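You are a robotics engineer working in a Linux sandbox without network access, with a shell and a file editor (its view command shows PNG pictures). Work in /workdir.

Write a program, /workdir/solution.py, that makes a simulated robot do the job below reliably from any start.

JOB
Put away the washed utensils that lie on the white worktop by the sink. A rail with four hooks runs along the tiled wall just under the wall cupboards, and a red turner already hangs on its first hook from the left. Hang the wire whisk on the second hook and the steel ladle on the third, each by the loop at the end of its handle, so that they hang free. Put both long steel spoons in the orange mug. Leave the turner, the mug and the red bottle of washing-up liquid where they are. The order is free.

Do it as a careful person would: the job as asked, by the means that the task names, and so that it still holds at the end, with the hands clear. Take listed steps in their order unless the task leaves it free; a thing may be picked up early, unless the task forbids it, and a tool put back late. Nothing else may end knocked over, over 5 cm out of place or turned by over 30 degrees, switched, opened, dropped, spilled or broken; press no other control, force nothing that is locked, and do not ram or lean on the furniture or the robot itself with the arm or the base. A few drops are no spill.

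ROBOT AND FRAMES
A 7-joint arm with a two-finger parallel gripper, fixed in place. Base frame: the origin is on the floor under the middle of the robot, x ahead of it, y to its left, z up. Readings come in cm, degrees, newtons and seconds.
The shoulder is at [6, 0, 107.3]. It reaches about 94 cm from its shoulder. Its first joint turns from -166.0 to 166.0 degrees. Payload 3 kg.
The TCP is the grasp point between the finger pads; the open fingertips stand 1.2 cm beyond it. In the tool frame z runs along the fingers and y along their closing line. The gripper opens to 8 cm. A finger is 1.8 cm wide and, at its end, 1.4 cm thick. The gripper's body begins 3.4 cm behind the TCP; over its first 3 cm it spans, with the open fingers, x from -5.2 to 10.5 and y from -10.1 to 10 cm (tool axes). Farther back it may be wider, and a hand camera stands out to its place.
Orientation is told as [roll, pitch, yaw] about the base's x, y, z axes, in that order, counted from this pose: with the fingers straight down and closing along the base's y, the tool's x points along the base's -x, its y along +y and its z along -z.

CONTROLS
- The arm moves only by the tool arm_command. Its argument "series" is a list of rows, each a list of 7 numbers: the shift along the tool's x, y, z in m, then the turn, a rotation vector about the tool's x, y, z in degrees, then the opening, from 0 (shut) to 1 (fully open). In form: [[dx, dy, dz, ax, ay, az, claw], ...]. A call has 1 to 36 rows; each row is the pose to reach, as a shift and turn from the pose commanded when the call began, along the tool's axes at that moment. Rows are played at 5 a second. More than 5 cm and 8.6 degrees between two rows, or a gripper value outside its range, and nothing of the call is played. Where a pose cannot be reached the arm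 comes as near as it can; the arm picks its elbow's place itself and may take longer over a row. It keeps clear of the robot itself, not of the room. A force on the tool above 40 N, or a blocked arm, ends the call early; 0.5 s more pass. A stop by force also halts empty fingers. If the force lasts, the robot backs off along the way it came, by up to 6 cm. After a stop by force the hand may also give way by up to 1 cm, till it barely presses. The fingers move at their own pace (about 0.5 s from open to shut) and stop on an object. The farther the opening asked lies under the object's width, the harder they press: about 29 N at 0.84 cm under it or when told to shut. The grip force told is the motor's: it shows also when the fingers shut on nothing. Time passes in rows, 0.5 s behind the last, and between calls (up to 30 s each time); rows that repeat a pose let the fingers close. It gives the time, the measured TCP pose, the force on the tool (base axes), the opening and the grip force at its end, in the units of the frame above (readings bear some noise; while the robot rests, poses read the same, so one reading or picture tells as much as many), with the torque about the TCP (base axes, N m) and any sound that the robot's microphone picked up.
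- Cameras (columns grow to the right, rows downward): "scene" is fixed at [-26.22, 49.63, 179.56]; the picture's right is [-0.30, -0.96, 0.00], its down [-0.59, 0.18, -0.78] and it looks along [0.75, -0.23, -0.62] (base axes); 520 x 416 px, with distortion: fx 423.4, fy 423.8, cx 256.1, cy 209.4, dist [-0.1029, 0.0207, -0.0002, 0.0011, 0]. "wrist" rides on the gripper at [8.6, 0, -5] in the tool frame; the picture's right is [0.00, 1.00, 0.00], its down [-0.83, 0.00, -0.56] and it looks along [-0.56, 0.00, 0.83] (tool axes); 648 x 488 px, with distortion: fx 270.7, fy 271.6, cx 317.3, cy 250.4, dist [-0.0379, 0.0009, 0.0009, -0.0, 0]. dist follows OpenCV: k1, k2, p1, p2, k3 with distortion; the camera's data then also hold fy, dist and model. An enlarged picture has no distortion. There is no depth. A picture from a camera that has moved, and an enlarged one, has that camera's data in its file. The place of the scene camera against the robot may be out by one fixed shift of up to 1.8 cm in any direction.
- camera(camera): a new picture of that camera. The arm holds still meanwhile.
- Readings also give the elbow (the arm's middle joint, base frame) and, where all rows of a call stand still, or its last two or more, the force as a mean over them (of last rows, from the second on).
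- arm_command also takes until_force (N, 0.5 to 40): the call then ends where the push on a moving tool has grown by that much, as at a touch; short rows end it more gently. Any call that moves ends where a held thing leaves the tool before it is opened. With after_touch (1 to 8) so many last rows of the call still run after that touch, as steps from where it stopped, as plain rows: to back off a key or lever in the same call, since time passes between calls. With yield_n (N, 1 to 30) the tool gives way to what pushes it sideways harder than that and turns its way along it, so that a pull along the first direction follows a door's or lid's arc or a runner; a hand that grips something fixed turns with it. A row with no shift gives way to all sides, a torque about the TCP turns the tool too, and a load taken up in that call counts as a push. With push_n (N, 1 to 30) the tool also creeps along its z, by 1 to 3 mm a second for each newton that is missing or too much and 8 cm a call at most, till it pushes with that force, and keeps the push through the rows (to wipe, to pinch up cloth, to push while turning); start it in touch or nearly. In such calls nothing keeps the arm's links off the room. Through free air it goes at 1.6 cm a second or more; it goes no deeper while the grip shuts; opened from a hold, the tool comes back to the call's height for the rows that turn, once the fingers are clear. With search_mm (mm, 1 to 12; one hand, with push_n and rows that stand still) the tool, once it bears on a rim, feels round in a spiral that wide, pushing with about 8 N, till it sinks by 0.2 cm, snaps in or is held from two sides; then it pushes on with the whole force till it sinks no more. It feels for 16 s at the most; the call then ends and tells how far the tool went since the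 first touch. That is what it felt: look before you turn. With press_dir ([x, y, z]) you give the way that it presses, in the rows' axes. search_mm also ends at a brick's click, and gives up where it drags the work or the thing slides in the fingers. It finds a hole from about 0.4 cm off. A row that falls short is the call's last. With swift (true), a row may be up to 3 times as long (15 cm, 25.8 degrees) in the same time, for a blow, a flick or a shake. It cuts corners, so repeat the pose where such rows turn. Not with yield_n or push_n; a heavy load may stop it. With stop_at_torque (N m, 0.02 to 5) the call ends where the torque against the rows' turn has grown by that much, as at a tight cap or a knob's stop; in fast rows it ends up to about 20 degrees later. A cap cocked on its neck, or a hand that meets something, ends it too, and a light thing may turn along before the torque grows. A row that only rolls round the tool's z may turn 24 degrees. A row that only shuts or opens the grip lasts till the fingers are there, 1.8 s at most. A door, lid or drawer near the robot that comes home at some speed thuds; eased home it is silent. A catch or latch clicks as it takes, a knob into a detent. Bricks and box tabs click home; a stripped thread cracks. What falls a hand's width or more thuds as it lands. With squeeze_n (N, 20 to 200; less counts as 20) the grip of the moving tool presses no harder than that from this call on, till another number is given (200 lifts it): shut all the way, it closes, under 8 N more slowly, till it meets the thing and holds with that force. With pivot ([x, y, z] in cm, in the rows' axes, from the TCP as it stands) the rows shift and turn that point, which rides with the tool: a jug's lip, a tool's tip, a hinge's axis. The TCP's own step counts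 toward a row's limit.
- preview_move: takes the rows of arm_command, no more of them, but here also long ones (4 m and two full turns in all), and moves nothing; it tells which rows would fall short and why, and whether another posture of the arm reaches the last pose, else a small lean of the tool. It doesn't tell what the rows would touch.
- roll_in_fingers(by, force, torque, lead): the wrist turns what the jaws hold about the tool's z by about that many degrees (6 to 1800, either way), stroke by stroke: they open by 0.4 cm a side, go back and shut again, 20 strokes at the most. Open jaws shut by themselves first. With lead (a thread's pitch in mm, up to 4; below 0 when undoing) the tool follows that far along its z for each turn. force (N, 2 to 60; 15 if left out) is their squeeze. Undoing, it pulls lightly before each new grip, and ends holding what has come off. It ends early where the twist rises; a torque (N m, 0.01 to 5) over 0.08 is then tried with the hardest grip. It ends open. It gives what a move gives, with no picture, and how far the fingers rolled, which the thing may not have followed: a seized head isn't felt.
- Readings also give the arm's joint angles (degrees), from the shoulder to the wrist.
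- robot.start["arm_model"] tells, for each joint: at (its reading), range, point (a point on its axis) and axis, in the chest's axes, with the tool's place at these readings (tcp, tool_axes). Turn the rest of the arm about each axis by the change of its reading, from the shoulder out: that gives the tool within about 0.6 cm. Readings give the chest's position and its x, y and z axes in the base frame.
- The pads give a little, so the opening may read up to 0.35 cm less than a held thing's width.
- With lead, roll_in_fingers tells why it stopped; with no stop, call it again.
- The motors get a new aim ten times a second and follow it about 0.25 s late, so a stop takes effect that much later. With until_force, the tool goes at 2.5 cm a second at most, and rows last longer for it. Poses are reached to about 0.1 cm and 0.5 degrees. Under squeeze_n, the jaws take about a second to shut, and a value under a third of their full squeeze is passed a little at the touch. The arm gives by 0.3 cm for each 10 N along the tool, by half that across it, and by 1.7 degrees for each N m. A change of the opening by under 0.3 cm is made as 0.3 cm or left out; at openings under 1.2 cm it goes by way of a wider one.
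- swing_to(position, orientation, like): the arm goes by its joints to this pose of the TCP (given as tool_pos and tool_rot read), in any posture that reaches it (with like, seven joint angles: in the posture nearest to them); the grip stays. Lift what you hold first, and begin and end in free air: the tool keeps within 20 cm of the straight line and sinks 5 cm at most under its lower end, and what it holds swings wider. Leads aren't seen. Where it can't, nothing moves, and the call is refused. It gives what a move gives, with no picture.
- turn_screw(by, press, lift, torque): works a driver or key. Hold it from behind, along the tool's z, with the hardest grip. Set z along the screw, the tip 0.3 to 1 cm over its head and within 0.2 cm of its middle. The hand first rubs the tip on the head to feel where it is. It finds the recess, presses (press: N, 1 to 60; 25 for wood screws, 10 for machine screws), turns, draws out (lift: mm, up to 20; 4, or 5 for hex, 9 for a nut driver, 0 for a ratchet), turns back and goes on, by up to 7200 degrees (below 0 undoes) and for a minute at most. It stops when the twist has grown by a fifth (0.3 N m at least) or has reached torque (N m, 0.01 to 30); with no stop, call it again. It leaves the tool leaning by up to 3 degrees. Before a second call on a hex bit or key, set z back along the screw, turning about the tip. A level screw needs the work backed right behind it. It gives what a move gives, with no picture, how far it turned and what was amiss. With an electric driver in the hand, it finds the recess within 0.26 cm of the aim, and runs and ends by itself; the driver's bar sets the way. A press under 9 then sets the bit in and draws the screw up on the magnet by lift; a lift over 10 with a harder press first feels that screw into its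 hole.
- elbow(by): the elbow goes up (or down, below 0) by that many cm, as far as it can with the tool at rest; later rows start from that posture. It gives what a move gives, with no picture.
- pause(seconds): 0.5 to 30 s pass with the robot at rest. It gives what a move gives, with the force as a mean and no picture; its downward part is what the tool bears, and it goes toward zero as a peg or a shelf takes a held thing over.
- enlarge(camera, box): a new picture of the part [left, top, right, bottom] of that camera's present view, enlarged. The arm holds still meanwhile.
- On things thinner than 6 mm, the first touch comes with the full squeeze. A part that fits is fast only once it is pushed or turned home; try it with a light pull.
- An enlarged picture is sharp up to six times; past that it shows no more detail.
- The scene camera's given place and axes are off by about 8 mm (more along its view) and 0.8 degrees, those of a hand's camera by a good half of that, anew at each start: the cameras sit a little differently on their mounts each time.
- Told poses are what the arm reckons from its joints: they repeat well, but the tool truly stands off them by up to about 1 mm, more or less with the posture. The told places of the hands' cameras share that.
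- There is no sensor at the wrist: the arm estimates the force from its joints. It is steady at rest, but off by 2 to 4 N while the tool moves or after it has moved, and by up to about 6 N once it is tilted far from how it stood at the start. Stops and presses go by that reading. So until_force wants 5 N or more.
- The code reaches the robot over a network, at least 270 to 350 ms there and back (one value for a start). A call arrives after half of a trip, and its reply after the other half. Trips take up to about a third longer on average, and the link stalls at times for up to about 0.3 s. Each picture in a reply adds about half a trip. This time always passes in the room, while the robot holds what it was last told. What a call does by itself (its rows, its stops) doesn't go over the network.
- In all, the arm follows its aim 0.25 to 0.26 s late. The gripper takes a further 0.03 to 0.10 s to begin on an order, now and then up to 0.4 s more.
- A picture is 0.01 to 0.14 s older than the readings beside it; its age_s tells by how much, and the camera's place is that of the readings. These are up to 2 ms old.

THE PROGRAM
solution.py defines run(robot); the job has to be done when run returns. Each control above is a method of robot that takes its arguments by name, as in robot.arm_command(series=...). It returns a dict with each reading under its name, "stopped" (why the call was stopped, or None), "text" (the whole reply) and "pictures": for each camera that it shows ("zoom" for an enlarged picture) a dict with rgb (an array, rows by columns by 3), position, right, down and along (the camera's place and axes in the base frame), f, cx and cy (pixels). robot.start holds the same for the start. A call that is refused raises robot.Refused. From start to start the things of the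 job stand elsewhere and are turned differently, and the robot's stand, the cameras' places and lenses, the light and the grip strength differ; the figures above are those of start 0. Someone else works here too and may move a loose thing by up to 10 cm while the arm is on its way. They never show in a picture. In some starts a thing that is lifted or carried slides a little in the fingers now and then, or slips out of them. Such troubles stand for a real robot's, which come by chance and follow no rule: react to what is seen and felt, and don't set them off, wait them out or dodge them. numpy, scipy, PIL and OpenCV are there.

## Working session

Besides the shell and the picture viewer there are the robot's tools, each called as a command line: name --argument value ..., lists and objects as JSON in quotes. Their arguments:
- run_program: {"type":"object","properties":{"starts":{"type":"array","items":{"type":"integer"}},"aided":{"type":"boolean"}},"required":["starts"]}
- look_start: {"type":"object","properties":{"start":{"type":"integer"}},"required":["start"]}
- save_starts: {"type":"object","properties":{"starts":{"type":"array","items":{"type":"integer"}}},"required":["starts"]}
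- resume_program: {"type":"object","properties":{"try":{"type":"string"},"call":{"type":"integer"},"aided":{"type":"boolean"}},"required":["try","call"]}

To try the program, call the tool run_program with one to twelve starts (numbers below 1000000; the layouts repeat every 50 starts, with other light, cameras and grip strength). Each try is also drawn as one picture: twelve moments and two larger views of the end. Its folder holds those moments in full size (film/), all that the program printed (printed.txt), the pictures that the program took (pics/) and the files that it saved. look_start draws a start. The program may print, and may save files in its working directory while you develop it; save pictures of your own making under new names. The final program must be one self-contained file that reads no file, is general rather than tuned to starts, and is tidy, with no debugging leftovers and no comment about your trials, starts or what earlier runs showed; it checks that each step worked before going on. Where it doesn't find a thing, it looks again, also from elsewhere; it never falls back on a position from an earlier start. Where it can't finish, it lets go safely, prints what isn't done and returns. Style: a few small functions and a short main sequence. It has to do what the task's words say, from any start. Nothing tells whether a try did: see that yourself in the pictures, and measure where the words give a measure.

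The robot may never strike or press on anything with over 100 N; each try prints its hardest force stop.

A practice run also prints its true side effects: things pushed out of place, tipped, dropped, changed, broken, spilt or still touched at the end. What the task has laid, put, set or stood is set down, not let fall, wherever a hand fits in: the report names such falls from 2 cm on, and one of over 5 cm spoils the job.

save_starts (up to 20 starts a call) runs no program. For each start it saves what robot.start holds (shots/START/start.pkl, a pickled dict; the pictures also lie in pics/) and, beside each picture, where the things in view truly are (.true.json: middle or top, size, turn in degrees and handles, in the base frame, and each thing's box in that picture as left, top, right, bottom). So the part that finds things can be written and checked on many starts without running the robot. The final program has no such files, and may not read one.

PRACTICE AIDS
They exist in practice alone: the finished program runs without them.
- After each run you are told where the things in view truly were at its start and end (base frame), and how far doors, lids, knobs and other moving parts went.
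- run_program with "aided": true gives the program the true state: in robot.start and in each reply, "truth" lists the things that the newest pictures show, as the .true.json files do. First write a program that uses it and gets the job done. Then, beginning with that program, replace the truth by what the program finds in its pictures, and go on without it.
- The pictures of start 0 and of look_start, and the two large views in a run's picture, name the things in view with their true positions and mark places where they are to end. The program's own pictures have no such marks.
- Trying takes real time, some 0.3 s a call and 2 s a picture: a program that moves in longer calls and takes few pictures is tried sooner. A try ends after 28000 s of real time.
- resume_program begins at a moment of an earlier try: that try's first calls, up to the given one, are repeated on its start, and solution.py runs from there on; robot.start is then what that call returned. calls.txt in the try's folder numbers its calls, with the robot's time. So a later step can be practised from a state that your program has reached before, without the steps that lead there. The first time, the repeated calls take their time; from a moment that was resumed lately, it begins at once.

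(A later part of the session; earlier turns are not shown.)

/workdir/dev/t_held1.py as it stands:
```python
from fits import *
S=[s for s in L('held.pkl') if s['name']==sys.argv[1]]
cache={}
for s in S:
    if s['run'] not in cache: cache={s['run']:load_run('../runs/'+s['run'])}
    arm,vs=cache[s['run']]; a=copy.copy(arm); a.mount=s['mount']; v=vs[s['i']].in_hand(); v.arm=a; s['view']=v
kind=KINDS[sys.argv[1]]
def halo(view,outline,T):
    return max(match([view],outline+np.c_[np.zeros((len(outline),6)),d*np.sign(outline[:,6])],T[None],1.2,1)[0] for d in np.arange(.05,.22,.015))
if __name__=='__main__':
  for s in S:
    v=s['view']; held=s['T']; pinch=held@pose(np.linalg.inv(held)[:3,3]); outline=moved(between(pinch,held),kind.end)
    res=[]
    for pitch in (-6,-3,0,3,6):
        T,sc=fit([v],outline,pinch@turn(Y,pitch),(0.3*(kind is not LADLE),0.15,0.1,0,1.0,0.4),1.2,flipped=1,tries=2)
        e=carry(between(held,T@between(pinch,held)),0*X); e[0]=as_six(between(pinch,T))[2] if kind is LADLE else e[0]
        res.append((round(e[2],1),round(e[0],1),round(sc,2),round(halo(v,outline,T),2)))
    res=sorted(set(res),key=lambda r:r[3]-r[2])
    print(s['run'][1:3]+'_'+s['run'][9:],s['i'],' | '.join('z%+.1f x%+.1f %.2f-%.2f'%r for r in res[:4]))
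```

```bash
cd /workdir && cat src/j_mug.py src/k_job.py dev/dbg.py dev/env.py; cat sum.sh logs.sh
```

```text
# ---------------------------------------------------------------- sliding a spoon clear and standing it in the mug

BOWL = 18.35                                           # from the end of a spoon's handle to the middle of its bowl
MUG_DEPTH = 8.7
SPOON_HANDLE = SPOON.outline[SPOON.outline[:, 0] > -14]


def can_grip(arm, name, place):
    with contextlib.suppress(Failed):
        return bool(plan_grip(arm, name, place))


def free_slides(arm, name, place):
    """The three best shifts that take a spoon past nothing to where it can be gripped."""
    shifts = np.array([length * turn(Z, direction)[:3, 0] for length in (3, 6, 9, 12, 16) for direction in range(0, 360, 20)])
    with arm.allowing(name):
        order = arm.ranked([pose(shift) @ place @ grip(5, 0) for shift in shifts], np.linalg.norm(shifts, axis=1) / 15, SPOON.opening)
        gaps = [arm.gap(placed(np.array([pose(share * shift) @ place for share in np.linspace(0, 1, 12)]), SPOON.balls), FURNITURE[2:]) for shift in shifts]
    good = (shifts[k] for k in order if gaps[k].min() > min(gaps[k][0] - 0.1, 1)
            and on_worktop(carry(place, [-2 * X, -BOWL * X]) + shifts[k], 1.5) and can_grip(arm, name, pose(shifts[k]) @ place))
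    return list(itertools.islice(good, 3))


def slide_clear(arm, name, place):
    """Press the shut fingertips on a spoon that can't be gripped where it lies, and slide it to where it can."""
    costs, presses = zip(*[(abs(along - 12) / 12 + abs(slant) / 40 + abs(np.sin(np.radians(2 * yaw))) / 3,
                            pose((-along, 0, -0.22)) @ turn(Z, yaw) @ turn(X, 180) @ turn(Y, slant) @ pose((0.9 * np.sign(slant), 0, -1.2)))
                           for along in (3, 6, 9, 12, 14, BOWL) for yaw in range(0, 360, 15) for slant in (-20, 0, 20)])
    shifts = free_slides(arm, name, place)
    with arm.allowing(name):
        options = [(shift, presses[k]) for shift in shifts for k in arm.ranked(place @ presses, np.array(costs), 0)[:60]]
        number, joints = arm.plan([[back(place @ press, 12), place @ press, pose(shift) @ place @ press] for shift, press in options], 0)
    shift, press = options[number]
    note("slide", name, shift, as_six(press), number)
    arm.travel(joints)
    tool = look_closely(arm, name, place) @ press
    arm.move(openings=(0, 0))
    arm.move(back(tool, 1.5))
    arm.move(tool, step=0.3, until_force=16)
    if not arm.reading["stopped"]:
        arm.move(pose(shift) @ tool, step=0.25, until_force=14)
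    note("slid", arm.reading["ft_force"], arm.reading["stopped"])
    place = pose((arm.tool - tool)[:3, 3] * (1, 1, 0)) @ tool @ np.linalg.inv(press)
    arm.clutter[name] = carry_balls(place, SPOON.balls)
    arm.move(back(arm.aim, 12), openings=[8])
    return place


def mug_way(mug, held, direction, lean, roll):
    """The tool's way with a spoon: where the camera sees the mug, over its rim, inside it, at its floor, and away."""
    above, inside, bottom = [pose(mug[:3, 3]) @ turn(Z, direction) @ pose((-aside * lean / 24, 0, height)) @ attitude(0, 90 - lean, roll)
                             @ pose(BOWL * X) @ np.linalg.inv(held) for aside, height in ((0.5, 4.5), (0.8, -2), (1.1, 2.4 - MUG_DEPTH))]
    looking = pose(mug[:3, 3]) @ turn(Z, heading(above[:3, 2])) @ pose((-13, 0, 16)) @ attitude(0, 35, 180)
    return [looking, above, inside, bottom, back(bottom, 6)]


def plan_standing(arm, mug, beside):
    """The best attitude in which to put a spoon into the mug, beside one that stands there, and the posture to begin in."""
    options = list(itertools.product(range(0, 360, 15), (6, 15, 24, 30), (0, -30, 30, -60, 60, -90, 90, -135, 135, 180)))
    ways = [mug_way(mug, arm.held, *option) for option in options]
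    outwards = unit(mug[:3, 3] - carry(arm.base, SHOULDER))
    costs = np.array([abs(lean - 24) / 10 + abs(roll) / 60 - way[1][:3, 2] @ outwards for (_, lean, roll), way in zip(options, ways)])
    if beside is not None:
        costs += [(((direction - heading(beside[:3, 0]) + 180) % 360 - 180) / 40) ** 2 for direction, _, _ in options]
    load, arm.load = arm.load, NO_BALLS
    try:
        order = arm.ranked([way[3] for way in ways], costs, 3)
        order = [k for k in order if arm.gap(placed(np.array([ways[k][0], *glide(*ways[k][:2], 4, 15)]), load)).min() > 0.5]
        number, joints = arm.plan([ways[k] for k in order], 3)
    finally:
        arm.load = load
    note("mug plan", options[order[number]], number, joints)
    return options[order[number]], joints


def leaning_in(mug, direction, lean):
    """The pose of a spoon that stands in the mug and leans on its rim."""
    return pose(mug[:3, 3]) @ turn(Z, direction) @ pose(3.4 * X) @ attitude(0, 90 - lean, 0) @ pose((20.9 - MUG_DEPTH / np.cos(np.radians(lean))) * X)


def stand_in_mug(arm, mug, beside):
    """Lower the held spoon into the mug and take the hand away; gives the poses of the mug and the spoon."""
    name = arm.holding
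    option, joints = plan_standing(arm, mug, beside)
    arm.travel(joints)
    see_held(arm)
    mug = look_closely(arm, "mug", mug)
    looking, above, inside, bottom, _ = mug_way(mug, arm.held, *option)
    arm.move(above)
    arm.move(inside, bottom, step=0.4, until_force=10)
    note("lowered", (arm.tool - bottom)[2, 3], arm.reading["ft_force"], arm.reading["stopped"], arm.width)
    if (arm.tool - bottom)[2, 3] > 2.5:
        arm.move(above, looking, step=1.5)
        raise Failed(f"the {name} would not go into the mug")
    check_grip(arm, name)
    place = leaning_in(mug, option[0], 36)
    arm.clutter[name] = carry_balls(place, SPOON.balls)
    arm.release((1.4, 2, 3, 3, 3), 6)
    return mug, place


def see_standing(arm, mug):
    """The pose of a spoon that stands in the mug, if one is seen there from above or else from a side."""
    poses = np.array([leaning_in(mug, direction, lean) for direction in range(0, 360, 2) for lean in (28, 32, 36, 40)])
    for aside in (0, 10):
        look_down(arm, mug[:3, 3], 38, aside * Y)
        view = arm.look(mug[:3, 3] + 4 * Z, 10)
        guess = poses[match([view], SPOON_HANDLE, poses, 1.5, 1, 6).argmax()]
        place, score = fit([view], SPOON_HANDLE, guess, (0.3, 0.4, 0.3, 0, 2, 2), flipped=1)
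        note("stands", score, heading(place[:3, 0]), as_six(between(guess, place)), view.index)
        if score > 0.5:
            return place
    return None


# ---------------------------------------------------------------- the job

JOB = ["ladle", "whisk", "first spoon", "second spoon"]
ROUNDS = 12


def put_on_hook(arm, name, places, stowed):
    hook = find_hook(arm, name)
    pick(arm, name, places.pop(name))
    stowed[name] = hang(arm, hook)
    if not see_hanging(arm, name, stowed[name]):
        raise Failed(f"the {name} is not on its hook")


def put_in_mug(arm, name, places, stowed):
    if "mug" not in places:
        raise Failed("the mug was not seen")
    if not can_grip(arm, name, places[name]):
        places[name] = slide_clear(arm, name, places[name])
    pick(arm, name, places.pop(name))
    beside = next((place for other, place in stowed.items() if "spoon" in other), None)
    places["mug"], stowed[name] = stand_in_mug(arm, places["mug"], beside)
    place = see_standing(arm, places["mug"])
    if place is None:
        raise Failed(f"the {name} is not in the mug")
    stowed[name], arm.clutter[name] = place, carry_balls(place, SPOON.balls)


def take_stock(arm, stowed, stations):
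    """Gives the poses of what lies on the worktop.  What lies there, or at the last is not seen in its place, is not stowed."""
    places = survey(arm, sorted(KINDS, key=lambda name: name in stowed), stations)
    amiss = [name for name in stowed if name in places]
    if len(stowed) == len(JOB) and not amiss:
        amiss = [name for name in ("ladle", "whisk") if not see_hanging(arm, name, stowed[name])]
        if "mug" not in places or see_standing(arm, places["mug"]) is None:
            amiss += ["first spoon", "second spoon"]
    for name in amiss:
        del stowed[name]
    return places


def work_through(arm, places, stowed, tries):
    """Put away what lies about.  What has failed often comes last, and of the spoons the freer one comes first."""
    while names := [name for name in JOB if name in places]:
        name = min(names, key=lambda name: (tries[name] // 3, name not in HOOKS and 1 + (not can_grip(arm, name, places[name]))))
        tries[name] += 1
        (put_on_hook if name in HOOKS else put_in_mug)(arm, name, places, stowed)


def run(robot):
    arm, stowed, tries = Arm(robot), {}, collections.Counter()
    for rounds_left in reversed(range(ROUNDS)):
        try:
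            if not arm.clutter:
                get_bearings(arm)
                arm.clutter.update(HOOK_BALLS)
            free_hand(arm)
            places = take_stock(arm, stowed, SURVEYS[(ROUNDS - 1 - rounds_left) % 2])
            if len(stowed) == len(JOB) or not rounds_left:
                break
            work_through(arm, places, stowed, tries)
        except (Failed, robot.Refused) as trouble:
            note("FAILED", trouble)
            print("Trouble:", trouble)
    left = [name for name in JOB if name not in stowed]
    print("Not put away: " + ", ".join(left) if left else "All is put away.")

import pickle, time
np.set_printoptions(precision=2,suppress=True,linewidth=200)
_N=[0]; TAG=['']
_vinit=View.__init__
def _view_init(self,arm,picture):
    _vinit(self,arm,picture)
    p=dict(picture); p['rgb']=cv2.imencode('.png',np.ascontiguousarray(picture['rgb']))[1]
    r={k:v for k,v in arm.reading.items() if k not in('pictures',)}
    if _N[0]==0:
        s=dict(arm.robot.start); s['pictures']={'wrist':dict(s['pictures']['wrist'])}; pickle.dump(s,open('start.pkl','wb'))
    import sys
    f=sys._getframe(1); names=[]
    while f is not None and len(names)<3:
        if f.f_code.co_name not in('look','<listcomp>','<genexpr>','_w'): names.append(f.f_code.co_name)
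        f=f.f_back
    self.index=_N[0]
    pickle.dump(dict(pic=p,reading=r,base=arm.base,mount=arm.mount,tag=TAG[0] or names[0]),open('view%03d.pkl'%_N[0],'wb')); _N[0]+=1
View.__init__=_view_init
_T0=time.time(); _ARM=[None]
_ainit=Arm.__init__
def _arm_init(self,robot): _ainit(self,robot); _ARM[0]=self
Arm.__init__=_arm_init
def note(*a):
    import sys
    f=lambda x: '%.2f'%x if isinstance(x,(float,np.floating)) else str(x)
    with open('log.txt','a') as o: o.write('[%.0f/%.0f] '%(_ARM[0].reading['time_s'],time.time()-_T0)+' '.join(map(f,a))+'\n')
def view_ids(views): return [v.index for v in views]
_FITS=[]; _fit=fit
def fit(views,outline,start,*a,**k):
    T,sc=_fit(views,outline,start,*a,**k)
    import sys
    pickle.dump(dict(ids=view_ids(views),riding=views[0].riding,outline=outline,start=start,T=T,score=sc,base=_ARM[0].base,mount=_ARM[0].mount,by=sys._getframe(1).f_code.co_name,a=a,k=k),open('fits.pkl','ab'))
    return T,sc
def truth_of(name):
    for t in _ARM[0].reading.get('truth',[]):
        if name.split()[-1] in t['name']: note('   truth',t['name'],carry(_ARM[0].base,t.get('centre',t.get('top'))),t['yaw'],t.get('tilt'))
import sys,glob,pickle,json,time,types
sys.path.insert(0,'/workdir/dev')
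from mont import mont
for _f in sorted(glob.glob('/workdir/src/[a-y]_*.py')): exec(compile(open(_f).read(),_f,'exec'))
np.set_printoptions(precision=2,suppress=True,linewidth=200)
def L(f): return pickle.load(open(f,'rb'))
def things0(s):
    T={}
    for c in ('scene','wrist'):
        for t in json.load(open(f'/workdir/shots/{s}/pics/000_{c}.true.json'))['things']:
            T[(t['name'],tuple(t.get('centre',[0])))]=t
    return list(T.values())
def true_kitchen(ts):
    for t in ts:
        if 'hook' in t['name'] and 'top' in t:
            K=pose((*t['top'][:2],0))@turn(Z,t['yaw']+90)
            return K@pose(10*Y) if 'third' in t['name'] else K
def fake_arm(start): return Arm(types.SimpleNamespace(start=start))
def draw(view,outline,T,im=None,col=(0,255,0),rad=1):
    im=view.rgb.copy() if im is None else im
    P=carry(T,outline[:,:3]); t=outline[:,3:6]@T[:3,:3].T
    P=P+unit(np.cross(t,P-view.pose[:3,3]))*outline[:,6:]
    for p in view.project(P)[0]:
        if np.abs(p).max()<3000: cv2.circle(im,(int(p[0]*16),int(p[1]*16)),int(rad*16),col,-1,cv2.LINE_AA,4)
    return im
def load_run(d):
    arm=fake_arm(L(d+'/start.pkl')); vs=[]
    for f in sorted(glob.glob(d+'/view*.pkl')):
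        r=L(f); p=r['pic']; p['rgb']=cv2.imdecode(p['rgb'],1); arm.reading=r['reading']; arm.base=r['base']; arm.mount=r['mount']
        v=View(arm,p); v.tag=r['tag']; v.reading=r['reading']; v.base0=r['base']; v.mount0=r['mount']; vs.append(v)
    return arm,vs
def rectv(view,T,xr,yr,ppc=60,gain=1,grid=1):
    xs=np.arange(xr[0],xr[1],1/ppc); ys=np.arange(yr[1],yr[0],-1/ppc)
    P=carry(T,np.stack([*np.meshgrid(xs,ys),np.zeros((len(ys),len(xs)))],-1))
    im=np.clip(view.sample(view.rgb,P)*float(gain),0,255).astype(np.uint8); ov=im.copy()
    if grid:
      for x in np.arange(np.ceil(xr[0]/grid)*grid,xr[1],grid):
        A=int(round((x-xr[0])*ppc)); cv2.line(ov,(A,0),(A,im.shape[0]),(0,255,255),1)
        for o in (im,ov): cv2.putText(o,'%g'%x,(A+2,12),0,.4,(255,0,0),1)
      for y in np.arange(np.ceil(yr[0]/grid)*grid,yr[1],grid):
        B=int(round((yr[1]-y)*ppc)); cv2.line(ov,(0,B),(im.shape[1],B),(0,255,255),1)
        for o in (im,ov): cv2.putText(o,'%g'%y,(2,B-2),0,.4,(255,0,0),1)
    return cv2.addWeighted(im,.7,ov,.3,0)
def note(*a): print(*a)
def view_ids(v): return ''
#!/bin/sh
n=${1:-$(ls /workdir/runs | tail -1 | cut -c1-3)}
for d in /workdir/runs/${n}_*; do echo "== $(basename $d) $(tail -1 $d/log.txt | cut -d' ' -f1) $(tail -1 $d/printed.txt | cut -c1-100)"; grep "FAILED\|refused\|lay down" $d/log.txt | cut -c1-200; done
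#!/bin/sh
n=${1:-$(ls /workdir/runs | tail -1 | cut -c1-3)}
for d in /workdir/runs/${n}_*; do echo "== $d"; cut -c1-${2:-220} $d/log.txt; done
```

```bash
cd /workdir && cat dev/t_held3.py dev/t_held2.py dev/t_held0.py dev/t_v.py dev/t_grasp.py; nproc; ls runs; free -g
```

```text
from t_held1 import *
ims=[];lab=[]
for s in S:
    v=s['view']; T=s['T']
    xs=np.arange(-1.2,1.6,.02); ys=np.arange(-.24,.25,.01)
    grid=carry(T,np.stack(np.meshgrid(xs,ys,[.17],indexing='ij'),-1)[:,:,0])
    if v.shows(carry(T,[(.72,0,.17)]))<1: continue
    v.cache={}
    e=np.abs(v.sample(v.slopes(1.2)[...,0],grid)).max(1)
    g=v.sample(v.shade,grid); e2=np.abs(np.diff(ndimage.gaussian_filter(g,1),axis=1)).sum(1)
    im=cv2.resize(np.ascontiguousarray(v.sample(v.rgb,grid).transpose(1,0,2)),(420,75))
    pl=np.full((80,420,3),255,np.uint8)
    for a,c in ((e/2,(255,0,0)),(np.minimum(e2/1.5,1),(0,0,255))):
        cv2.polylines(pl,[np.c_[np.arange(len(xs))*3,79-a*78].astype(np.int32)],0,c,1)
    im=np.vstack([im,pl]); x=int((.6+1.2)/.02*3); cv2.line(im,(x,60),(x,155),(0,160,0),1)
    ims.append(im); lab.append('%s %d'%(s['run'][1:3]+'_'+s['run'][9:],s['i']))
mont(ims,'/workdir/v/a.png',4,420,155,labels=lab)
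from t_held1 import *
toll=np.array([.002,.002,float(sys.argv[2]),0,float(sys.argv[2]),.002])
play={'whisk':(0.3,0.15,0.3,0,1.5,0.4),'ladle':(0,0.15,0.3,0,2,0.4)}[sys.argv[1]]
slide=nudge(np.array(eval(sys.argv[3]),float)) if len(sys.argv)>3 else np.eye(4)
run=None; ims=[];lab=[]
for s in S:
    v=s['view']; first=s['run']!=run
    if first:
        run=s['run']; held=s['start']; print('\n'+run[1:3]+'_'+run[9:],end=' ')
    pinch=held@pose(np.linalg.inv(held)[:3,3]); outline=moved(between(pinch,held),kind.end)
    for w in (1,3):
        T,sc=fit([v],outline,pinch if first else pinch@slide,np.array(play)*(w,1,w,0,w,1),1.2,flipped=1,toll=toll)
        if sc>.5: break
    new=T@between(pinch,held); e=carry(between(held,new),0*X)
    print('| %d x%+.1f z%+.1f %.2f%s'%(s['i'],e[0],e[2],sc,'*'*(w>1)),end=' ')
    if first or len(sys.argv)<4: held=new
    if kind is WHISK:
        im=draw(v,WHISK.end[::2],new,rad=.7)
        c=v.project(new[:3,3])[0].astype(int); im=cv2.copyMakeBorder(im,200,200,200,200,0)[c[1]+200-70:c[1]+200+150,c[0]+200-105:c[0]+200+105]
        ims.append(im); lab.append('%s %d %.2f'%(s['run'][1:3]+'_'+s['run'][9:],s['i'],sc))
if ims: mont(ims,'/workdir/v/a.png',9,210,220,labels=lab)
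from fits import *
S=L('held.pkl'); ims=[];lab=[]; cache={}
for s in S:
    if s['name']!=sys.argv[1]: continue
    if s['run'] not in cache: cache={s['run']:load_run('../runs/'+s['run'])}
    arm,vs=cache[s['run']]; arm.mount=s['mount']; v=vs[s['i']].in_hand()
    s['view']=v
    if s['name']=='whisk':
        im=draw(v,WHISK_LOOP[WHISK_LOOP[:,0]>-0.7][::3],s['T'],col=(255,0,0),rad=.6); im=draw(v,WHISK.end[::2],s['T'],im,rad=.7)
        c=v.project(s['T'][:3,3])[0].astype(int); im=cv2.copyMakeBorder(im,200,200,200,200,0)[c[1]+200-70:c[1]+200+150,c[0]+200-105:c[0]+200+105]
    else: im=draw(v,KINDS[s['name']].end[::2],s['T'],rad=.9)
    ims.append(im); lab.append('%s %d %.2f'%(s['run'][1:3]+'_'+s['run'][9:],s['i'],s['score']))
mont(ims,'/workdir/v/a.png',int(sys.argv[2]),int(sys.argv[3]),int(sys.argv[4]),labels=lab)
from fits import *
# usage: cols width run:spec ...   spec = vN (view) or N (fit on view N, last one)
ims=[];lab=[];cache={}
for a in sys.argv[3:]:
    r,specs=a.split(':'); d=glob.glob('../runs/'+r.replace('_','_start'))[0]
    if d not in cache: cache[d]=(*load_run(d),load_fits(d))
    arm,vs,F=cache[d]
    for sp in specs.split(','):
        if sp[0]=='v': ims.append(vs[int(sp[1:])].rgb); lab.append(r+' '+sp); continue
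        i=int(sp.rstrip('c')); f=[f for f in F if i in f['ids']][-1]
        ims.append(overlay(arm,vs,f,i,30*(sp[-1]=='c'))); lab.append('%s %s v%d %.2f'%(r,f['by'],i,f['score']))
mont(ims,'/workdir/v/a.png',int(sys.argv[1]),int(sys.argv[2]),int(int(sys.argv[2])*.753),labels=lab)
from t_find import *
B=L('bases.pkl')
def setup(s):
    arm=fake_arm(L(f'/workdir/shots/{s}/start.pkl')); arm.base=B[s]; P={}; ts=things0(s); K=true_kitchen(ts)
    if K is not None: arm.base=np.linalg.inv(K)
    for t in ts:
        if t['name'] in KINDS:
            n=t['name'] if 'spoon' not in t['name'] else 'first spoon' if 'first spoon' not in P else 'second spoon'
            k=KINDS[t['name']][0]; T=truth_pose(arm.base,t); T[2,3]=k.height; P[n]=T@k.lying
        if t['name']=='mug': P['mug']=arm.base@pose((*t['centre'][:2],100.2))@turn(Z,t['yaw'])@pose((-1.95,0,0))
    KK={"mug": MUG, "ladle": LADLE, "first spoon": SPOON, "second spoon": SPOON, "whisk": WHISK}
    arm.clutter={n:carry_balls(T,KK[n].balls) for n,T in P.items()}
    return arm,P
if __name__=='__main__':
  for s in range(40):
    arm,P=setup(s); out=f'{s} {len(P)}'
    for n in ('first spoon','second spoon'):
        if n not in P: continue
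        own=arm.clutter.pop(n); other=[k for k in arm.clutter if 'spoon' in k]
        for k in ('whisk','ladle'): arm.clutter.pop(k,None)
        res=[]
        for yaws in ((0,),(-20,20)):
            tools=np.array([P[n]@pose((-d,0,0))@turn(Z,yw)@turn(X,180)@turn(Y,90-b)@pose((0,0,-.9)) for d in (2.5,4,5.5,7) for b in (90,100) for yw in yaws])
            res.append(arm.hand_room(tools,2.2).max())
        arm.clutter[n]=own; out+=' | %s yaw %4.0f room %.1f %.1f'%(P[n][:2,3],heading(P[n][:3,0]),*res)+(' <<<' if res[0]<.5 else '')
    print(out)
2
002_start1
004_start3
005_start2
006_start2
007_start10
007_start18
007_start2
007_start7
008_start10
008_start2
008_start7
009_start0
009_start1
009_start6
010_start1
011_start1
012_start0
012_start1
012_start3
013_start3
013_start5
014_start16
014_start4
014_start6
015_start16
015_start18
015_start6
016_start16
017_start16
018_start16
019_start16
020_start16
021_start10
021_start16
021_start18
021_start6
022_start10
022_start16
022_start24
023_start19
024_start19
025_start13
025_start4
025_start9
026_start50
026_start52
026_start55
026_start61
026_start62
026_start64
027_start64
028_start50
029_start50
030_start50
               total        used        free      shared  buff/cache   available
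Mem:               3           0           3           0           0           3
Swap:              0           0           0
```

```bash
cd /workdir && ./logs.sh 026 200 | head -330
```

```text
== /workdir/runs/026_start50
[23/54] spot mug 0.67 [-39.47 -69.01] -177.98
[23/70] spot ladle 0.64 [-23.06 -24.08] -0.22
[23/83] spot first spoon 0.92 [-33.89 -54.73] 18.25
[23/93] spot second spoon 0.75 [-37.97 -48.53] -23.59
[23/100] spot whisk 0.51 [ -9.66 -13.31] 4.56
[23/100] planned 1 0.84 1 [ 39.12  15.64 -40.31 106.57   8.8   62.45  97.5 ]
[23/100] planned 1 1.00 0 [  21.39   -2.25  -15.07  125.     -1.4    59.5  -194.24]
[93/171] hook ladle 0.57 [ -0.04  -9.69 142.54] [5, 6]
[93/172] planned 2 1.32 0 [  72.59  -28.94  -40.17  146.96  -22.02   52.57 -176.41]
[110/189] close ladle 0.76 [ 0.4  -0.08 -0.04 -0.14  0.   -1.48] 7
[112/192] close ladle 0.59 [-0.26  0.07  0.02  0.13 -0.    1.45] 8
[116/197] down [-0.05  0.05 -0.01  0.   -0.1  -0.04] [-1.2, -1.0, -0.1] None
[118/199] grip 1.14 29.00
[122/206] held ladle 1.12 [ 0.04  0.02  0.   -0.   -0.    0.18] 1.14 9
[122/206] planned 4 1.80 0 [ 34.05  29.15   0.29  79.23 106.64  98.96  94.86]
[122/206] plan 0 [array([ 89., -69.,  41.]), array([ 77., -68.,  41.])] [ 34.05  29.15   0.29  79.23 106.64  98.96  94.86]
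[145/242] held ladle 0.57 [ 0.01  0.09 -0.    0.    0.   -0.43] 1.14 10
[145/243] held ladle 0.73 [ 0.    0.05  0.07 -0.   -3.65 -0.29] 1.14 10
[154/256] lowered 0 [-0.07  1.03  0.29] [0.4, -1.4, 1.6] stopped in row 18: the force on the tool changed by as much as was asked; the commanded pose now lies on the row's line, as far along as the to
[154/258] held ladle 0.59 [ 0.03  0.01 -0.    0.   -0.    2.16] 1.14 11
[154/258] held ladle 0.86 [-0.    0.06 -0.17  0.   -5.93  0.58] 1.14 11
[158/264] swung [0.4, -2.1, 3.0] None
[177/285] hangs ladle 0.77 [-0.02 -0.92  0.34  0.   -4.22  7.7 ] 12
[177/285] planned 1 1.15 1 [ 34.86  14.75 -35.55 106.61   7.09  62.28  98.64]
[177/285] planned 1 0.81 0 [   1.34   -2.18    4.81  125.01   -0.52   59.49 -194.9 ]
[242/378] hook whisk 0.84 [ -0.04   0.3  142.34] [13, 14]
[268/411] close whisk 0.86 [ 0.14  0.15  0.01 -0.05  0.    0.75] 15
[304/468] close whisk 0.70 [-0.39  0.   -0.03  0.01 -0.   -0.11] 17
[304/471] loop 0.49 [ -9.65 -13.15  91.92] 47.24 [16, 18]
[304/471] planned 1 1.19 0 [ -39.73   16.63   81.16  126.56    2.31   31.87 -189.61]
[332/506] close whisk 0.78 [  0.27   0.05   0.06 -47.22  -0.64  -0.04] 19
[334/509] close whisk 0.80 [ -0.13  -0.    -0.01 -47.24   0.01   0.01] 20
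[338/514] down [ 0.05 -0.02 -0.   -0.06 -0.24 -0.18] [-2.2, -0.9, -0.5] None
[340/517] grip 1.98 29.10
[343/523] held whisk 0.77 [-0.12  0.08  0.   -0.   -0.    0.26] 1.98 21
[343/524] planned 3 1.64 1 [  60.5     6.77    0.25  103.74 -140.97   71.99 -149.45]
[343/524] plan 1 [array([-91., -28.,  19.]), array([-65., -73.,  -2.])] [  60.5     6.77    0.25  103.74 -140.97   71.99 -149.45]
[363/563] held whisk 0.66 [-0.12  0.03  0.   -0.    0.   -0.12] 1.94 22
[369/577] hook again 0.68 [ 0.05 -0.26  0.05] [23, 24, 25]
[369/580] held whisk 0.84 [-0.01  0.06  0.    0.    0.   -0.52] 1.94 26
[375/589] lowered 0 [-1.32  0.05  0.98] [0.1, 1.3, 0.3] None
[377/593] tug [-1.57  0.02  0.96] [1.7, 5.0, 0.6] stopped in row 6: the force on the tool changed by as much as was asked; the commanded pose now lies on the row's line, as far along as the tool got
[383/605] swung [-1.2, 4.5, 2.5] None
[395/625] hangs whisk 0.79 [-0.1   2.05 -0.84  0.    0.28  1.47] 27
[395/625] planned 2 1.35 1 [ 38.15  15.42 -39.22 106.58   8.39  62.41  97.77]
[395/625] planned 1 0.77 0 [  85.38  -10.24  -76.95  124.75  -12.08   60.52 -186.25]
[395/626] planned 2 1.35 1 [ 34.29  14.65 -34.92 106.62   6.87  62.26  98.78]
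[395/626] planned 2 1.35 1 [ 37.08  15.19 -38.02 106.59   7.95  62.36  98.06]
[431/689] close first spoon 0.80 [-0.65 -0.09 -0.01  0.01  0.   -0.26] 28
[433/693] close first spoon 0.76 [ 0.08  0.    0.   -0.    0.    0.22] 29
[437/698] down [ 0.   -0.03 -0.07 -0.01 -0.04  0.03] [-0.6, -2.7, 0.7] None
[438/701] grip 0.76 29.00
[442/705] FAILED the arm stopped: stopped in row 5: the held thing left the tool; the commanded pose is now the measured one
[462/745] spot mug 0.76 [-39.67 -68.94] -172.38
[462/751] spot first spoon 0.96 [-33.86 -52.84] 33.21
[462/755] spot second spoon 0.71 [-38.48 -48.51] -22.34
[462/763] spot ladle 0.46 [-55.12 -89.15] 173.52
[462/768] spot whisk 0.24 [-66.15 -82.12] -109.40
[462/768] planned 1 0.96 0 [ 42.75  15.85 -43.15 107.08   9.54  62.08  98.03]
[462/768] planned 1 0.73 0 [  86.5   -14.22  -77.53  125.28  -16.48   61.29 -184.52]
[526/837] hook ladle 0.47 [ -0.11  -9.82 142.59] [35, 36]
[526/837] FAILED the arm can't get there
[549/873] spot mug 0.70 [-39.3  -68.95] -173.50
[549/879] spot ladle 0.46 [  2.54 -33.17] -96.04
[549/886] spot first spoon 0.90 [-33.24 -52.71] 32.76
[549/892] spot second spoon 0.75 [-38.39 -48.48] -23.10
[549/901] spot whisk 0.30 [-57.   -13.48] 46.43
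[549/901] planned 1 1.16 0 [ 36.51  15.26 -35.92 106.16   7.41  62.16 100.28]
[549/902] planned 1 0.98 0 [  14.37   -2.69   -8.39  125.58   -1.22   59.39 -195.23]
[610/961] hook ladle 0.40 [  0.01  -9.77 142.49] [41, 42]
[610/961] FAILED the arm can't get there
[632/997] spot mug 0.76 [-39.66 -68.96] -172.94
[632/1003] spot ladle 0.51 [-50.66 -62.62] -149.42
[632/1009] spot first spoon 0.74 [-38.41 -48.6 ] -22.72
[632/1014] spot second spoon 0.41 [-24.06 -91.84] -3.02
[632/1022] spot whisk 0.25 [-63.93 -16.57] -64.76
[632/1022] planned 1 1.02 0 [  22.16   -2.84  -16.14  125.66   -1.69   59.39 -195.25]
[632/1022] planned 1 0.83 0 [  87.31  -14.78  -78.2   125.15  -17.1    61.46 -183.71]
[632/1022] planned 1 0.93 0 [  94.65  -28.83  -81.63  123.98  -31.6    66.83 -173.1 ]
[675/1066] close first spoon 0.77 [ 0.32 -0.06  0.01  0.   -0.   -0.07] 48
[677/1070] close first spoon 0.92 [-0.05 -0.08 -0.    0.01 -0.   -0.43] 49
[681/1074] down [-0.02 -0.02 -0.02  0.   -0.1   0.09] [0.6, -1.8, 0.1] None
[683/1076] grip 0.76 28.70
[684/1079] FAILED the arm stopped: stopped in row 3: the held thing left the tool; the commanded pose is now the measured one
[717/1124] spot mug 0.77 [-39.66 -69.03] -172.99
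[717/1128] spot ladle 0.56 [  2.91 -31.97] -95.55
[717/1132] spot first spoon 1.01 [-33.6 -52.8] 32.84
[717/1136] spot second spoon 0.83 [-38.39 -48.57] -22.39
[717/1140] spot whisk 0.27 [-66.17 -19.07] -82.15
[717/1140] planned 2 1.32 1 [ 50.1   19.49 -52.94 106.12  14.71  63.1   94.24]
[717/1140] planned 1 0.49 0 [  94.12  -22.52  -82.95  123.59  -25.45   64.24 -178.04]
[717/1141] planned 2 1.32 1 [ 51.64  20.22 -54.81 106.07  15.77  63.31  93.55]
[717/1141] planned 2 1.32 1 [ 49.92  19.41 -52.72 106.12  14.59  63.07  94.32]
[756/1178] close first spoon 0.81 [-0.41 -0.02 -0.01  0.01 -0.   -0.48] 54
[759/1181] close first spoon 0.83 [-0.3   0.05 -0.01  0.   -0.   -0.07] 55
[763/1185] down [-0.03  0.04  0.03  0.   -0.1   0.02] [1.0, -3.0, 0.1] None
[764/1188] grip 0.72 29.00
[768/1195] held first spoon 0.77 [-0.03 -0.31  0.   -0.    0.   -0.51] 0.72 56
[768/1196] planned 1 1.20 14 [  19.29  -11.71  -19.    127.73  -33.61   35.86 -130.12]
[768/1196] mug plan (225, 24, 60) 14 [  19.29  -11.71  -19.    127.73  -33.61   35.86 -130.12]
[797/1251] held first spoon 0.78 [ 0.04  0.18  0.    0.   -0.    0.25] 0.72 57
[797/1254] close mug 0.84 [ 0.18 -0.09  0.    0.   -0.    1.58] 58
[808/1268] lowered -0.04 [-0.9, 1.9, 1.1] None 0.72
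[830/1301] stands 1.14 -137.39 [-0.51  0.04  0.19 -0.    2.47  0.41] 59
[830/1301] planned 1 0.63 0 [  -0.24   -1.93    5.91  124.7    -0.57   59.51 -196.49]
[830/1302] planned 1 0.64 0 [  90.93  -15.65  -81.62  124.13  -18.21   61.89 -183.35]
[830/1302] planned 1 0.63 0 [  -2.66   -1.94    8.31  124.7    -0.48   59.51 -196.56]
[842/1319] close second spoon 0.77 [-0.16  0.09 -0.    0.   -0.   -0.1 ] 60
[844/1322] close second spoon 0.91 [-0.06 -0.07 -0.    0.01 -0.   -0.4 ] 61
[848/1327] down [-0.02 -0.03 -0.03  0.1  -0.   -0.05] [0.4, -0.9, -1.4] None
[850/1329] grip 0.76 29.60
[853/1333] FAILED the arm stopped: stopped in row 3: the held thing left the tool; the commanded pose is now the measured one
[889/1394] spot mug 0.81 [-39.62 -69.07] -173.61
[889/1400] spot ladle 0.46 [  4.11 -36.25] -92.98
[889/1405] spot second spoon 0.77 [-38.14 -48.79] -22.70
[889/1409] spot first spoon 0.37 [-40.39 -93.54] -96.38
[889/1413] spot whisk 0.24 [-61.17 -22.28] 47.12
[889/1414] planned 1 0.65 0 [  -9.19   -1.48   14.96  124.12   -0.34   59.62 -196.25]
[889/1414] planned 1 0.66 0 [  -1.05   -1.44    6.87  124.12   -0.58   59.62 -196.07]
[889/1414] planned 1 0.65 0 [  -6.31   -1.47   12.1   124.12   -0.43   59.62 -196.18]
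[925/1448] close second spoon 0.77 [-0.59 -0.03 -0.01  0.   -0.   -0.23] 67
[927/1451] close second spoon 0.89 [ 0.19 -0.12  0.    0.01 -0.   -0.36] 68
[931/1455] down [-0.01 -0.01 -0.02 -0.2   0.   -0.1 ] [0.1, 0.6, 0.5] None
[933/1457] grip 0.76 28.60
[936/1463] held second spoon 1.41 [-0.03 -0.22  0.    0.   -0.   -0.13] 0.76 69
[936/1464] planned 1 0.60 2 [  -5.04   -5.31   10.02  119.36  -34.57   46.33 -112.21]
[936/1464] mug plan (210, 24, 60) 2 [  -5.04   -5.31   10.02  119.36  -34.57   46.33 -112.21]
[944/1477] held second spoon 1.03 [ 0.12  0.14  0.   -0.   -0.    0.11] 0.76 70
[944/1479] close mug 0.79 [ 0.18 -0.19  0.    0.   -0.    2.58] 71
[954/1494] lowered -0.02 [-0.6, 0.9, 0.0] None 0.76
[972/1517] stands 1.05 -139.58 [ 0.35 -0.45  1.44 -0.    0.31  1.57] 72
[1008/1559] hook ladle 0.48 [ -0.5   -9.85 142.4 ] [73, 74]
[1008/1559] FAILED the arm can't get there
[1033/1598] spot mug 0.61 [-39.48 -68.84] -173.56
[1033/1602] spot ladle 0.46 [  2.57 -33.16] -96.15
[1033/1606] spot first spoon 0.32 [-66.47 -55.91] 90.72
[1033/1610] spot second spoon 0.31 [-66.31 -55.89] 90.11
[1033/1614] spot whisk 0.38 [-40.52 -77.85] 75.47
[1088/1682] hook ladle 0.41 [ -0.06  -9.83 142.6 ] [79, 80]
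[1088/1682] FAILED the arm can't get there
[1111/1723] spot mug 0.73 [-39.62 -68.91] -173.12
[1111/1729] spot ladle 0.47 [  3.59 -35.44] -94.07
[1111/1734] spot first spoon 0.39 [-44.92 -91.74] -177.79
[1111/1739] spot second spoon 0.33 [-44.91 -90.47] 177.14
[1111/1744] spot whisk 0.46 [-42.38 -81.2 ] 69.36
[1177/1815] hook whisk 1.04 [ -0.02   0.16 142.5 ] [86, 87]
[1177/1816] FAILED no free place to look from
[1204/1856] spot mug 0.64 [-39.48 -68.87] -173.26
[1204/1862] spot ladle 0.44 [ 2.76 -9.02] 95.43
[1204/1868] spot whisk 0.36 [-43.45 -91.25] -101.37
[1204/1871] spot first spoon 0.27 [-65.4  -81.22] -112.85
[1204/1875] spot second spoon 0.28 [-66.  -57.6] -91.24
[1271/1949] hook ladle 0.41 [ -0.09  -9.71 142.61] [92, 93]
[1271/1949] FAILED the arm can't get there
[1297/1994] spot mug 0.65 [-39.65 -68.92] -175.23
[1297/2002] spot ladle 0.45 [ 3.75 -9.47] 93.59
[1297/2011] spot whisk 0.43 [-42.63 -81.72] 69.75
[1297/2016] spot first spoon 0.35 [-22.62 -90.13] 3.52
[1297/2021] spot second spoon 0.35 [-22.61 -90.14] 3.43
[1363/2094] hook whisk 1.00 [ -0.02   0.19 142.62] [99, 100]
[1363/2095] FAILED no free place to look from
[1391/2136] spot mug 0.64 [-39.48 -68.89] -174.69
[1391/2143] spot ladle 0.44 [ 2.65 -9.  ] 95.60
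[1391/2151] spot whisk 0.36 [-40.5  -77.95] 76.59
[1391/2156] spot first spoon 0.29 [-65.97 -57.56] -91.16
[1391/2161] spot second spoon 0.29 [-65.98 -57.57] -91.19
[1448/2222] hook ladle 0.43 [ -0.07  -9.76 142.57] [105, 106]
[1448/2222] FAILED the arm can't get there
[1472/2262] spot mug 0.67 [-39.6  -68.84] -175.02
[1472/2267] spot ladle 0.47 [  3.56 -35.47] -94.29
[1472/2272] spot whisk 0.44 [-42.65 -81.75] 70.12
[1472/2276] spot first spoon 0.34 [-24.71 -91.67] -3.16
[1472/2281] spot second spoon 0.34 [-24.71 -91.69] -3.34
== /workdir/runs/026_start52
[24/47] spot mug 0.81 [-41.3  -72.78] 169.90
[24/54] spot ladle 0.71 [-22.71 -24.  ] -0.37
[24/65] spot first spoon 0.84 [-58.74 -49.91] 174.53
[24/79] spot second spoon 0.80 [-33.52 -62.61] -102.97
[24/93] spot whisk 0.59 [-18.    -9.69] 8.50
[24/94] planned 1 0.56 0 [-38.54  -2.53 -21.37 126.1    1.26  54.86 -55.2 ]
[102/184] hook ladle 0.55 [ -0.4   -9.85 142.67] [5, 6]
[102/184] planned 2 1.63 0 [  31.54  -28.79  -54.45  141.27  -26.57   54.15 -176.66]
[120/204] close ladle 0.14 [-1.41  0.63  0.13  0.39  0.    4.18] 7
[120/204] FAILED the ladle is no longer where it was seen
[148/244] spot mug 0.81 [-41.3  -72.39] 170.61
[148/250] spot ladle 0.73 [-24.22 -33.03] 0.87
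[148/255] spot first spoon 0.84 [-33.39 -62.66] -102.48
[148/260] spot second spoon 0.64 [-58.75 -49.5 ] 172.91
[148/266] spot whisk 0.64 [-17.54  -9.38] 8.64
[148/266] planned 1 0.41 0 [-22.33  -3.33 -37.72 126.44  -0.15  54.75 -52.92]
[210/324] hook ladle 0.67 [ -0.06  -9.89 142.56] [13, 14]
[210/324] planned 3 1.55 1 [  37.14  -31.93  -69.37  134.33  -32.49   57.47 -193.41]
[233/349] close ladle 0.62 [-0.27  0.12  0.03 -0.03  0.   -0.36] 15
[236/353] close ladle 0.67 [ 0.14 -0.31 -0.01  0.01  0.    0.15] 16
[240/357] down [ 0.01 -0.02 -0.05 -0.02 -0.1   0.22] [0.1, -0.2, -0.6] stopped in row 6: the force on the tool passed its limit at 40 N (the readings are from after the stop); the commanded pose is no
[242/360] grip 1.18 35.40
[245/368] held ladle 1.00 [-0.07 -0.27  0.    0.    0.    0.51] 1.18 17
[245/370] planned 5 2.14 3 [-21.49  31.14   2.18  75.27 103.93 106.46  99.52]
[245/370] plan 3 [array([ 89., -69.,  41.]), array([ 77., -68.,  41.])] [-21.49  31.14   2.18  75.27 103.93 106.46  99.52]
[282/448] held ladle 0.49 [ 0.01  0.08  0.   -0.   -0.   -0.1 ] 1.18 18
[282/448] held ladle 0.62 [-0.    0.03 -0.39  0.   -0.21  0.91] 1.18 18
[292/464] lowered 0 [-0.18  1.07  0.25] [-0.6, -0.4, -0.1] stopped in row 20: the force on the tool changed by as much as was asked; the commanded pose now lies on the row's line, as far along as the 
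[292/466] held ladle 0.55 [ 0.02  0.08 -0.    0.    0.    1.  ] 1.22 19
[292/466] held ladle 0.70 [ 0.    0.12 -0.13 -0.   -3.08  0.15] 1.22 19
[295/472] swung [1.1, -0.6, 0.5] None
[313/496] hangs ladle 0.65 [ 0.65 -0.26 -0.12 -0.   -0.11 -1.77] 20
[313/496] planned 1 0.44 0 [-47.21  -2.7  -13.12 126.44   1.61  54.77 -54.21]
[360/558] hook whisk 0.62 [ -0.02   0.13 142.51] [21, 22]
[374/574] close whisk 0.85 [-0.44  0.21 -0.03 -0.   -0.    0.06] 23
[388/592] close whisk 0.65 [ 0.41 -0.18  0.03 -0.05 -0.    0.72] 25
[388/595] loop 0.62 [-17.56  -9.35  92.28] 17.89 [24, 26]
[388/595] planned 2 1.24 1 [  68.66  -31.15  -79.28  130.98  -16.66   47.76 -186.96]
[414/627] close whisk 0.86 [ -0.23  -0.33  -0.22 -17.85  -0.31  -0.52] 27
[416/632] close whisk 0.86 [ -0.03   0.11  -0.04 -17.92   0.06   0.39] 28
[421/637] down [-0.02 -0.05 -0.01 -0.36 -0.09  0.36] [-2.3, -0.4, 1.6] None
[422/641] grip 1.95 35.00
[426/650] held whisk 0.87 [-0.01 -0.13 -0.   -0.    0.    0.11] 1.95 29
[426/660] planned 2 1.14 41 [  55.71    1.96  -55.05  102.3  -128.35   40.7  -122.84]
[426/660] plan 41 [array([-81., -50.,  18.]), array([-60., -78., -11.])] [  55.71    1.96  -55.05  102.3  -128.35   40.7  -122.84]
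[441/684] held whisk 0.56 [-0.06 -0.16  0.   -0.   -0.   -0.07] 1.95 30
[441/684] held whisk 0.86 [ 0.01 -0.09 -0.36 -0.    0.65  0.05] 1.95 30
[448/698] hook again 0.47 [-0.06  0.05  0.12] [31, 32, 33]
[448/700] held whisk 0.74 [-0.03 -0.07  0.    0.    0.   -0.17] 1.95 34
[454/706] lowered 0 [-1.37  0.01  1.03] [0.0, 1.9, 1.4] None
[456/710] tug [-1.49 -0.01  0.91] [2.5, 3.1, 1.6] stopped in row 7: the force on the tool changed by as much as was asked; the commanded pose now lies on the row's line, as far along as the tool got
[461/717] swung [1.1, 2.9, 1.4] None
[495/777] hangs whisk 0.74 [-0.09  2.64 -0.64  0.    0.2  -0.44] 35
[495/777] planned 1 0.56 0 [-39.05  -2.82 -21.2  126.44   1.1   54.76 -53.84]
[495/777] planned 1 0.56 0 [-39.25  -2.82 -21.   126.44   1.12  54.76 -53.85]
[495/777] planned 1 0.56 0 [-48.17  -2.69 -12.17 126.44   1.66  54.77 -54.25]
[514/802] close second spoon 1.05 [-0.38  0.16 -0.01 -0.05 -0.    2.31] 36
[516/805] close second spoon 0.90 [-0.57  0.02 -0.01  0.01 -0.   -0.29] 37
[520/810] down [ 0.01  0.06 -0.02  0.    0.    0.  ] [0.2, -0.1, -1.0] None
[522/814] grip 0.74 35.00
[526/824] held second spoon 0.70 [-0.01 -0.03 -0.   -0.   -0.    0.22] 0.74 38
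[526/825] planned 2 1.32 23 [-55.53  17.53 -22.07  89.87  42.75  63.33 100.19]
[526/825] mug plan (285, 24, 60) 23 [-55.53  17.53 -22.07  89.87  42.75  63.33 100.19]
[540/848] held second spoon 0.67 [-0.01 -0.15 -0.   -0.   -0.    0.1 ] 0.74 39
[540/851] close mug 0.83 [-0.14  0.32  0.    0.   -0.    1.87] 40
[551/867] lowered 0.03 [-1.8, 1.1, 0.7] None 0.74
[563/882] stands 1.03 -61.73 [ 0.22 -0.28 -0.05 -0.    7.25 -1.28] 41
[563/882] planned 1 0.86 0 [ -43.42   16.94   -7.03  100.01    4.36   64.71 -129.68]
[563/882] planned 2 1.39 3 [ -47.28   29.58   -7.31   80.18   13.1    79.08 -134.96]
[563/882] planned 1 0.72 0 [ -43.66   11.78   -6.98  107.27    3.73   62.56 -129.86]
[563/883] planned 1 0.93 0 [-39.47  15.48 -10.34 107.64  22.69  43.69 -51.12]
[563/883] slide first spoon [-6.89  5.79  0.  ] [  -9.      0.44    1.22 -116.4   116.4    20.53] 0
[580/907] close first spoon 0.96 [-0.37  0.4  -0.01 -0.01 -0.    0.34] 42
[595/925] slid [1.4, -1.5, 4.5] None
[597/928] planned 1 0.73 0 [ -39.71   17.43  -10.72   99.5     5.62   64.94 -130.38]
[605/938] close first spoon 1.04 [ -0.27  -1.89  -0.01   0.21   0.   -10.16] 43
[608/942] close first spoon 0.91 [-0.69  0.1  -0.01 -0.   -0.    0.17] 44
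[612/946] down [ 0.03  0.01 -0.02  0.01 -0.1   0.24] [0.8, -0.6, 1.2] None
[614/948] grip 0.74 35.60
[617/954] held first spoon 0.79 [ 0.   -0.01  0.    0.   -0.    0.25] 0.74 45
[617/955] planned 2 1.31 7 [-60.2   17.76 -16.66  89.02  41.07  62.84 101.07]
[617/955] mug plan (285, 24, 60) 7 [-60.2   17.76 -16.66  89.02  41.07  62.84 101.07]
[642/1001] held first spoon 0.67 [-0.01 -0.13 -0.   -0.   -0.   -0.56] 0.74 46
[642/1004] close mug 0.81 [-0.01  0.02  0.    0.   -0.    0.34] 47
[652/1020] lowered -0.05 [0.5, 0.4, 0.2] None 0.74
[663/1037] stands 1.15 -56.90 [-0.43  0.12 -0.34  0.   -0.07  3.  ] 48
[681/1068] spot mug 0.70 [-41.31 -72.81] 167.94
[681/1075] spot ladle 0.32 [  4.38 -33.33] -93.25
[681/1080] spot first spoon 0.30 [-57.35 -63.16] 65.06
[681/1085] spot second spoon 0.27 [-64.98 -72.56] -111.13
[681/1092] spot whisk 0.25 [-64.84 -81.22] -114.18
[712/1127] hangs ladle 0.67 [ 0.45 -1.5   0.07 -0.   -3.31  4.87] 53
[720/1136] hangs whisk 0.69 [ 0.33  1.27 -0.89  0.   -0.12 -0.22] 54
[737/1159] stands 1.07 -56.92 [-0.59  0.13 -0.32 -0.   -1.35  4.44] 55
== /workdir/runs/026_start55
[23/43] spot mug 0.72 [-49.74 -78.57] -71.41
[23/53] spot ladle 0.66 [-22.73 -24.05] -0.22
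[23/63] spot first spoon 1.07 [-14.26 -40.25] -12.58
[23/75] spot second spoon 0.84 [-41.82 -33.18] 90.49
[23/90] spot whisk 0.53 [-44.15 -12.09] 178.14
[23/90] planned 1 0.82 0 [ 22.03 -31.36   9.81 153.56   3.31  56.84  73.3 ]
[89/177] hook ladle 0.55 [ -0.08  -9.41 142.3 ] [5, 6]
[89/177] planned 2 1.36 1 [  47.23  -31.31    5.49  155.01    2.79   50.96 -174.26]
[110/200] close ladle 0.71 [-0.67  0.22  0.06  0.05 -0.    0.5 ] 7
[113/204] close ladle 0.66 [ 0.36  0.18 -0.03 -0.05  0.   -0.55] 8
[118/208] down [ 0.01 -0.02 -0.    0.1   0.    0.01] [-0.4, -2.9, 2.3] None
[120/210] grip 1.18 37.00
[123/218] held ladle 1.00 [ 0.15  0.19 -0.    0.    0.    0.21] 1.18 9
[123/218] planned 2 1.44 0 [ 45.83  19.02  -1.38  89.19 100.32  90.27  92.06]
[123/218] plan 0 [array([ 83., -62.,  48.]), array([ 83., -62.,  48.])] [ 45.83  19.02  -1.38  89.19 100.32  90.27  92.06]
[149/257] held ladle 0.60 [ 0.05 -0.05 -0.    0.   -0.   -0.06] 1.18 10
[149/258] held ladle 0.81 [-0.   -0.04 -0.36  0.   -1.07  0.  ] 1.18 10
[158/274] lowered 0 [-0.25  0.9   0.03] [1.3, 0.6, 4.2] stopped in row 20: the force on the tool changed by as much as was asked; the commanded pose now lies on the row's line, as far along as the too
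[158/276] held ladle 0.75 [-0.01 -0.01 -0.   -0.   -0.    1.42] 1.18 11
[161/279] swung [1.7, -0.6, 1.9] None
[183/311] hangs ladle 0.69 [ 0.35 -0.37  0.47 -0.   -0.3  -0.51] 12
[183/311] planned 1 1.02 0 [ 20.65 -31.49  11.16 153.55   4.16  56.89  72.61]
[249/404] hook whisk 0.70 [ -0.18   0.49 142.34] [13, 14]
[268/431] close whisk 0.62 [-0.11  0.66 -0.01 -0.03 -0.    0.45] 15
[284/452] close whisk 0.84 [-0.35 -0.94 -0.03  0.03 -0.   -0.39] 17
[284/455] loop 0.47 [-43.8  -12.01  92.38] 16.40 [16, 18]
[284/455] planned 1 0.42 0 [ 76.5   10.87  -8.64 106.58  -1.7   88.35  29.04]
[293/467] close whisk 0.70 [  0.23   0.35  -0.51 -16.48  -0.23   1.01] 19
[296/470] close whisk 0.64 [ -0.06  -0.08   0.02 -16.39  -0.04  -0.26] 20
[300/475] down [-0.01  0.04 -0.02  0.19 -0.11 -0.07] [1.8, -2.7, 1.5] None
[302/477] grip 1.96 37.50
[305/486] held whisk 0.59 [-0.22  0.3  -0.    0.    0.   -0.02] 1.94 21
[305/486] held whisk 0.91 [ 0.2   0.19 -0.28 -0.    5.09  0.38] 1.94 21
[305/486] planned 1 1.18 1 [  74.7     6.22    4.07  100.09 -112.95   72.54 -142.11]
[305/486] plan 1 [array([-86., -39.,   6.]), array([-67., -73., -18.])] [  74.7     6.22    4.07  100.09 -112.95   72.54 -142.11]
[320/512] held whisk 0.64 [ 0.01 -0.04 -0.    0.    0.   -1.03] 1.96 22
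[327/527] hook again 0.44 [ 0.19 -0.3  -0.01] [23, 24, 25]
[327/529] held whisk 0.70 [ 0.2   0.01  0.    0.   -0.   -0.02] 1.96 26
[333/537] lowered 0 [-1.4   0.04  1.  ] [0.2, -2.2, -1.1] None
[337/543] tug [-2.45 -0.6   0.56] [2.6, -0.9, -1.3] None
[339/547] held whisk 0.86 [ 0.   -0.05 -0.   -0.    0.   -0.63] 1.94 27
[344/555] lowered 0.30 [-1.51  0.27  1.02] [3.2, 0.1, -1.4] None
[347/562] tug [-2.59 -0.34  0.61] [1.4, -0.9, -1.2] None
[349/566] held whisk 0.82 [ 0.03  0.   -0.    0.    0.    0.04] 1.94 28
[354/574] lowered -0.30 [-1.26 -0.24  1.  ] [2.3, -0.7, -2.6] None
[358/580] tug [-2.3  -0.88  0.56] [1.4, -2.1, -1.2] None
[359/585] held whisk 0.77 [ 0.09  0.02  0.    0.   -0.   -0.71] 1.94 29
[365/593] lowered 0.60 [-1.7   0.51  1.03] [2.0, -0.1, -2.5] None
[368/599] tug [-2.73 -0.05  0.58] [2.0, -0.3, -1.4] None
[370/604] held whisk 0.71 [ 0.01  0.01  0.    0.   -0.    0.5 ] 1.94 30
[375/614] lowered -0.60 [-1.1  -0.52  1.01] [1.9, -2.1, -2.2] None
[379/620] tug [-2.15 -1.07  0.54] [2.6, -0.4, -3.6] None
[380/625] held whisk 0.71 [ 0.03 -0.17  0.   -0.    0.    0.64] 1.93 31
[385/634] lowered 1 [-1.88  0.9   1.05] [0.6, 0.6, -1.6] None
[389/641] tug [-2.94  0.29  0.63] [1.0, -0.1, -2.4] None
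[391/645] held whisk 0.74 [-0.01  0.12  0.    0.   -0.   -1.18] 1.93 32
[396/653] lowered -1 [-1.08 -1.18  1.35] [1.7, -8.5, 1.1] None
[400/659] tug [-1.92 -1.4   0.54] [0.7, 0.2, -2.4] None
[404/666] FAILED the whisk's loop would not go over its hook
[406/671] planned 1 1.21 0 [  93.5   -34.81  -46.47  151.74  -48.83   34.33 -143.85]
```

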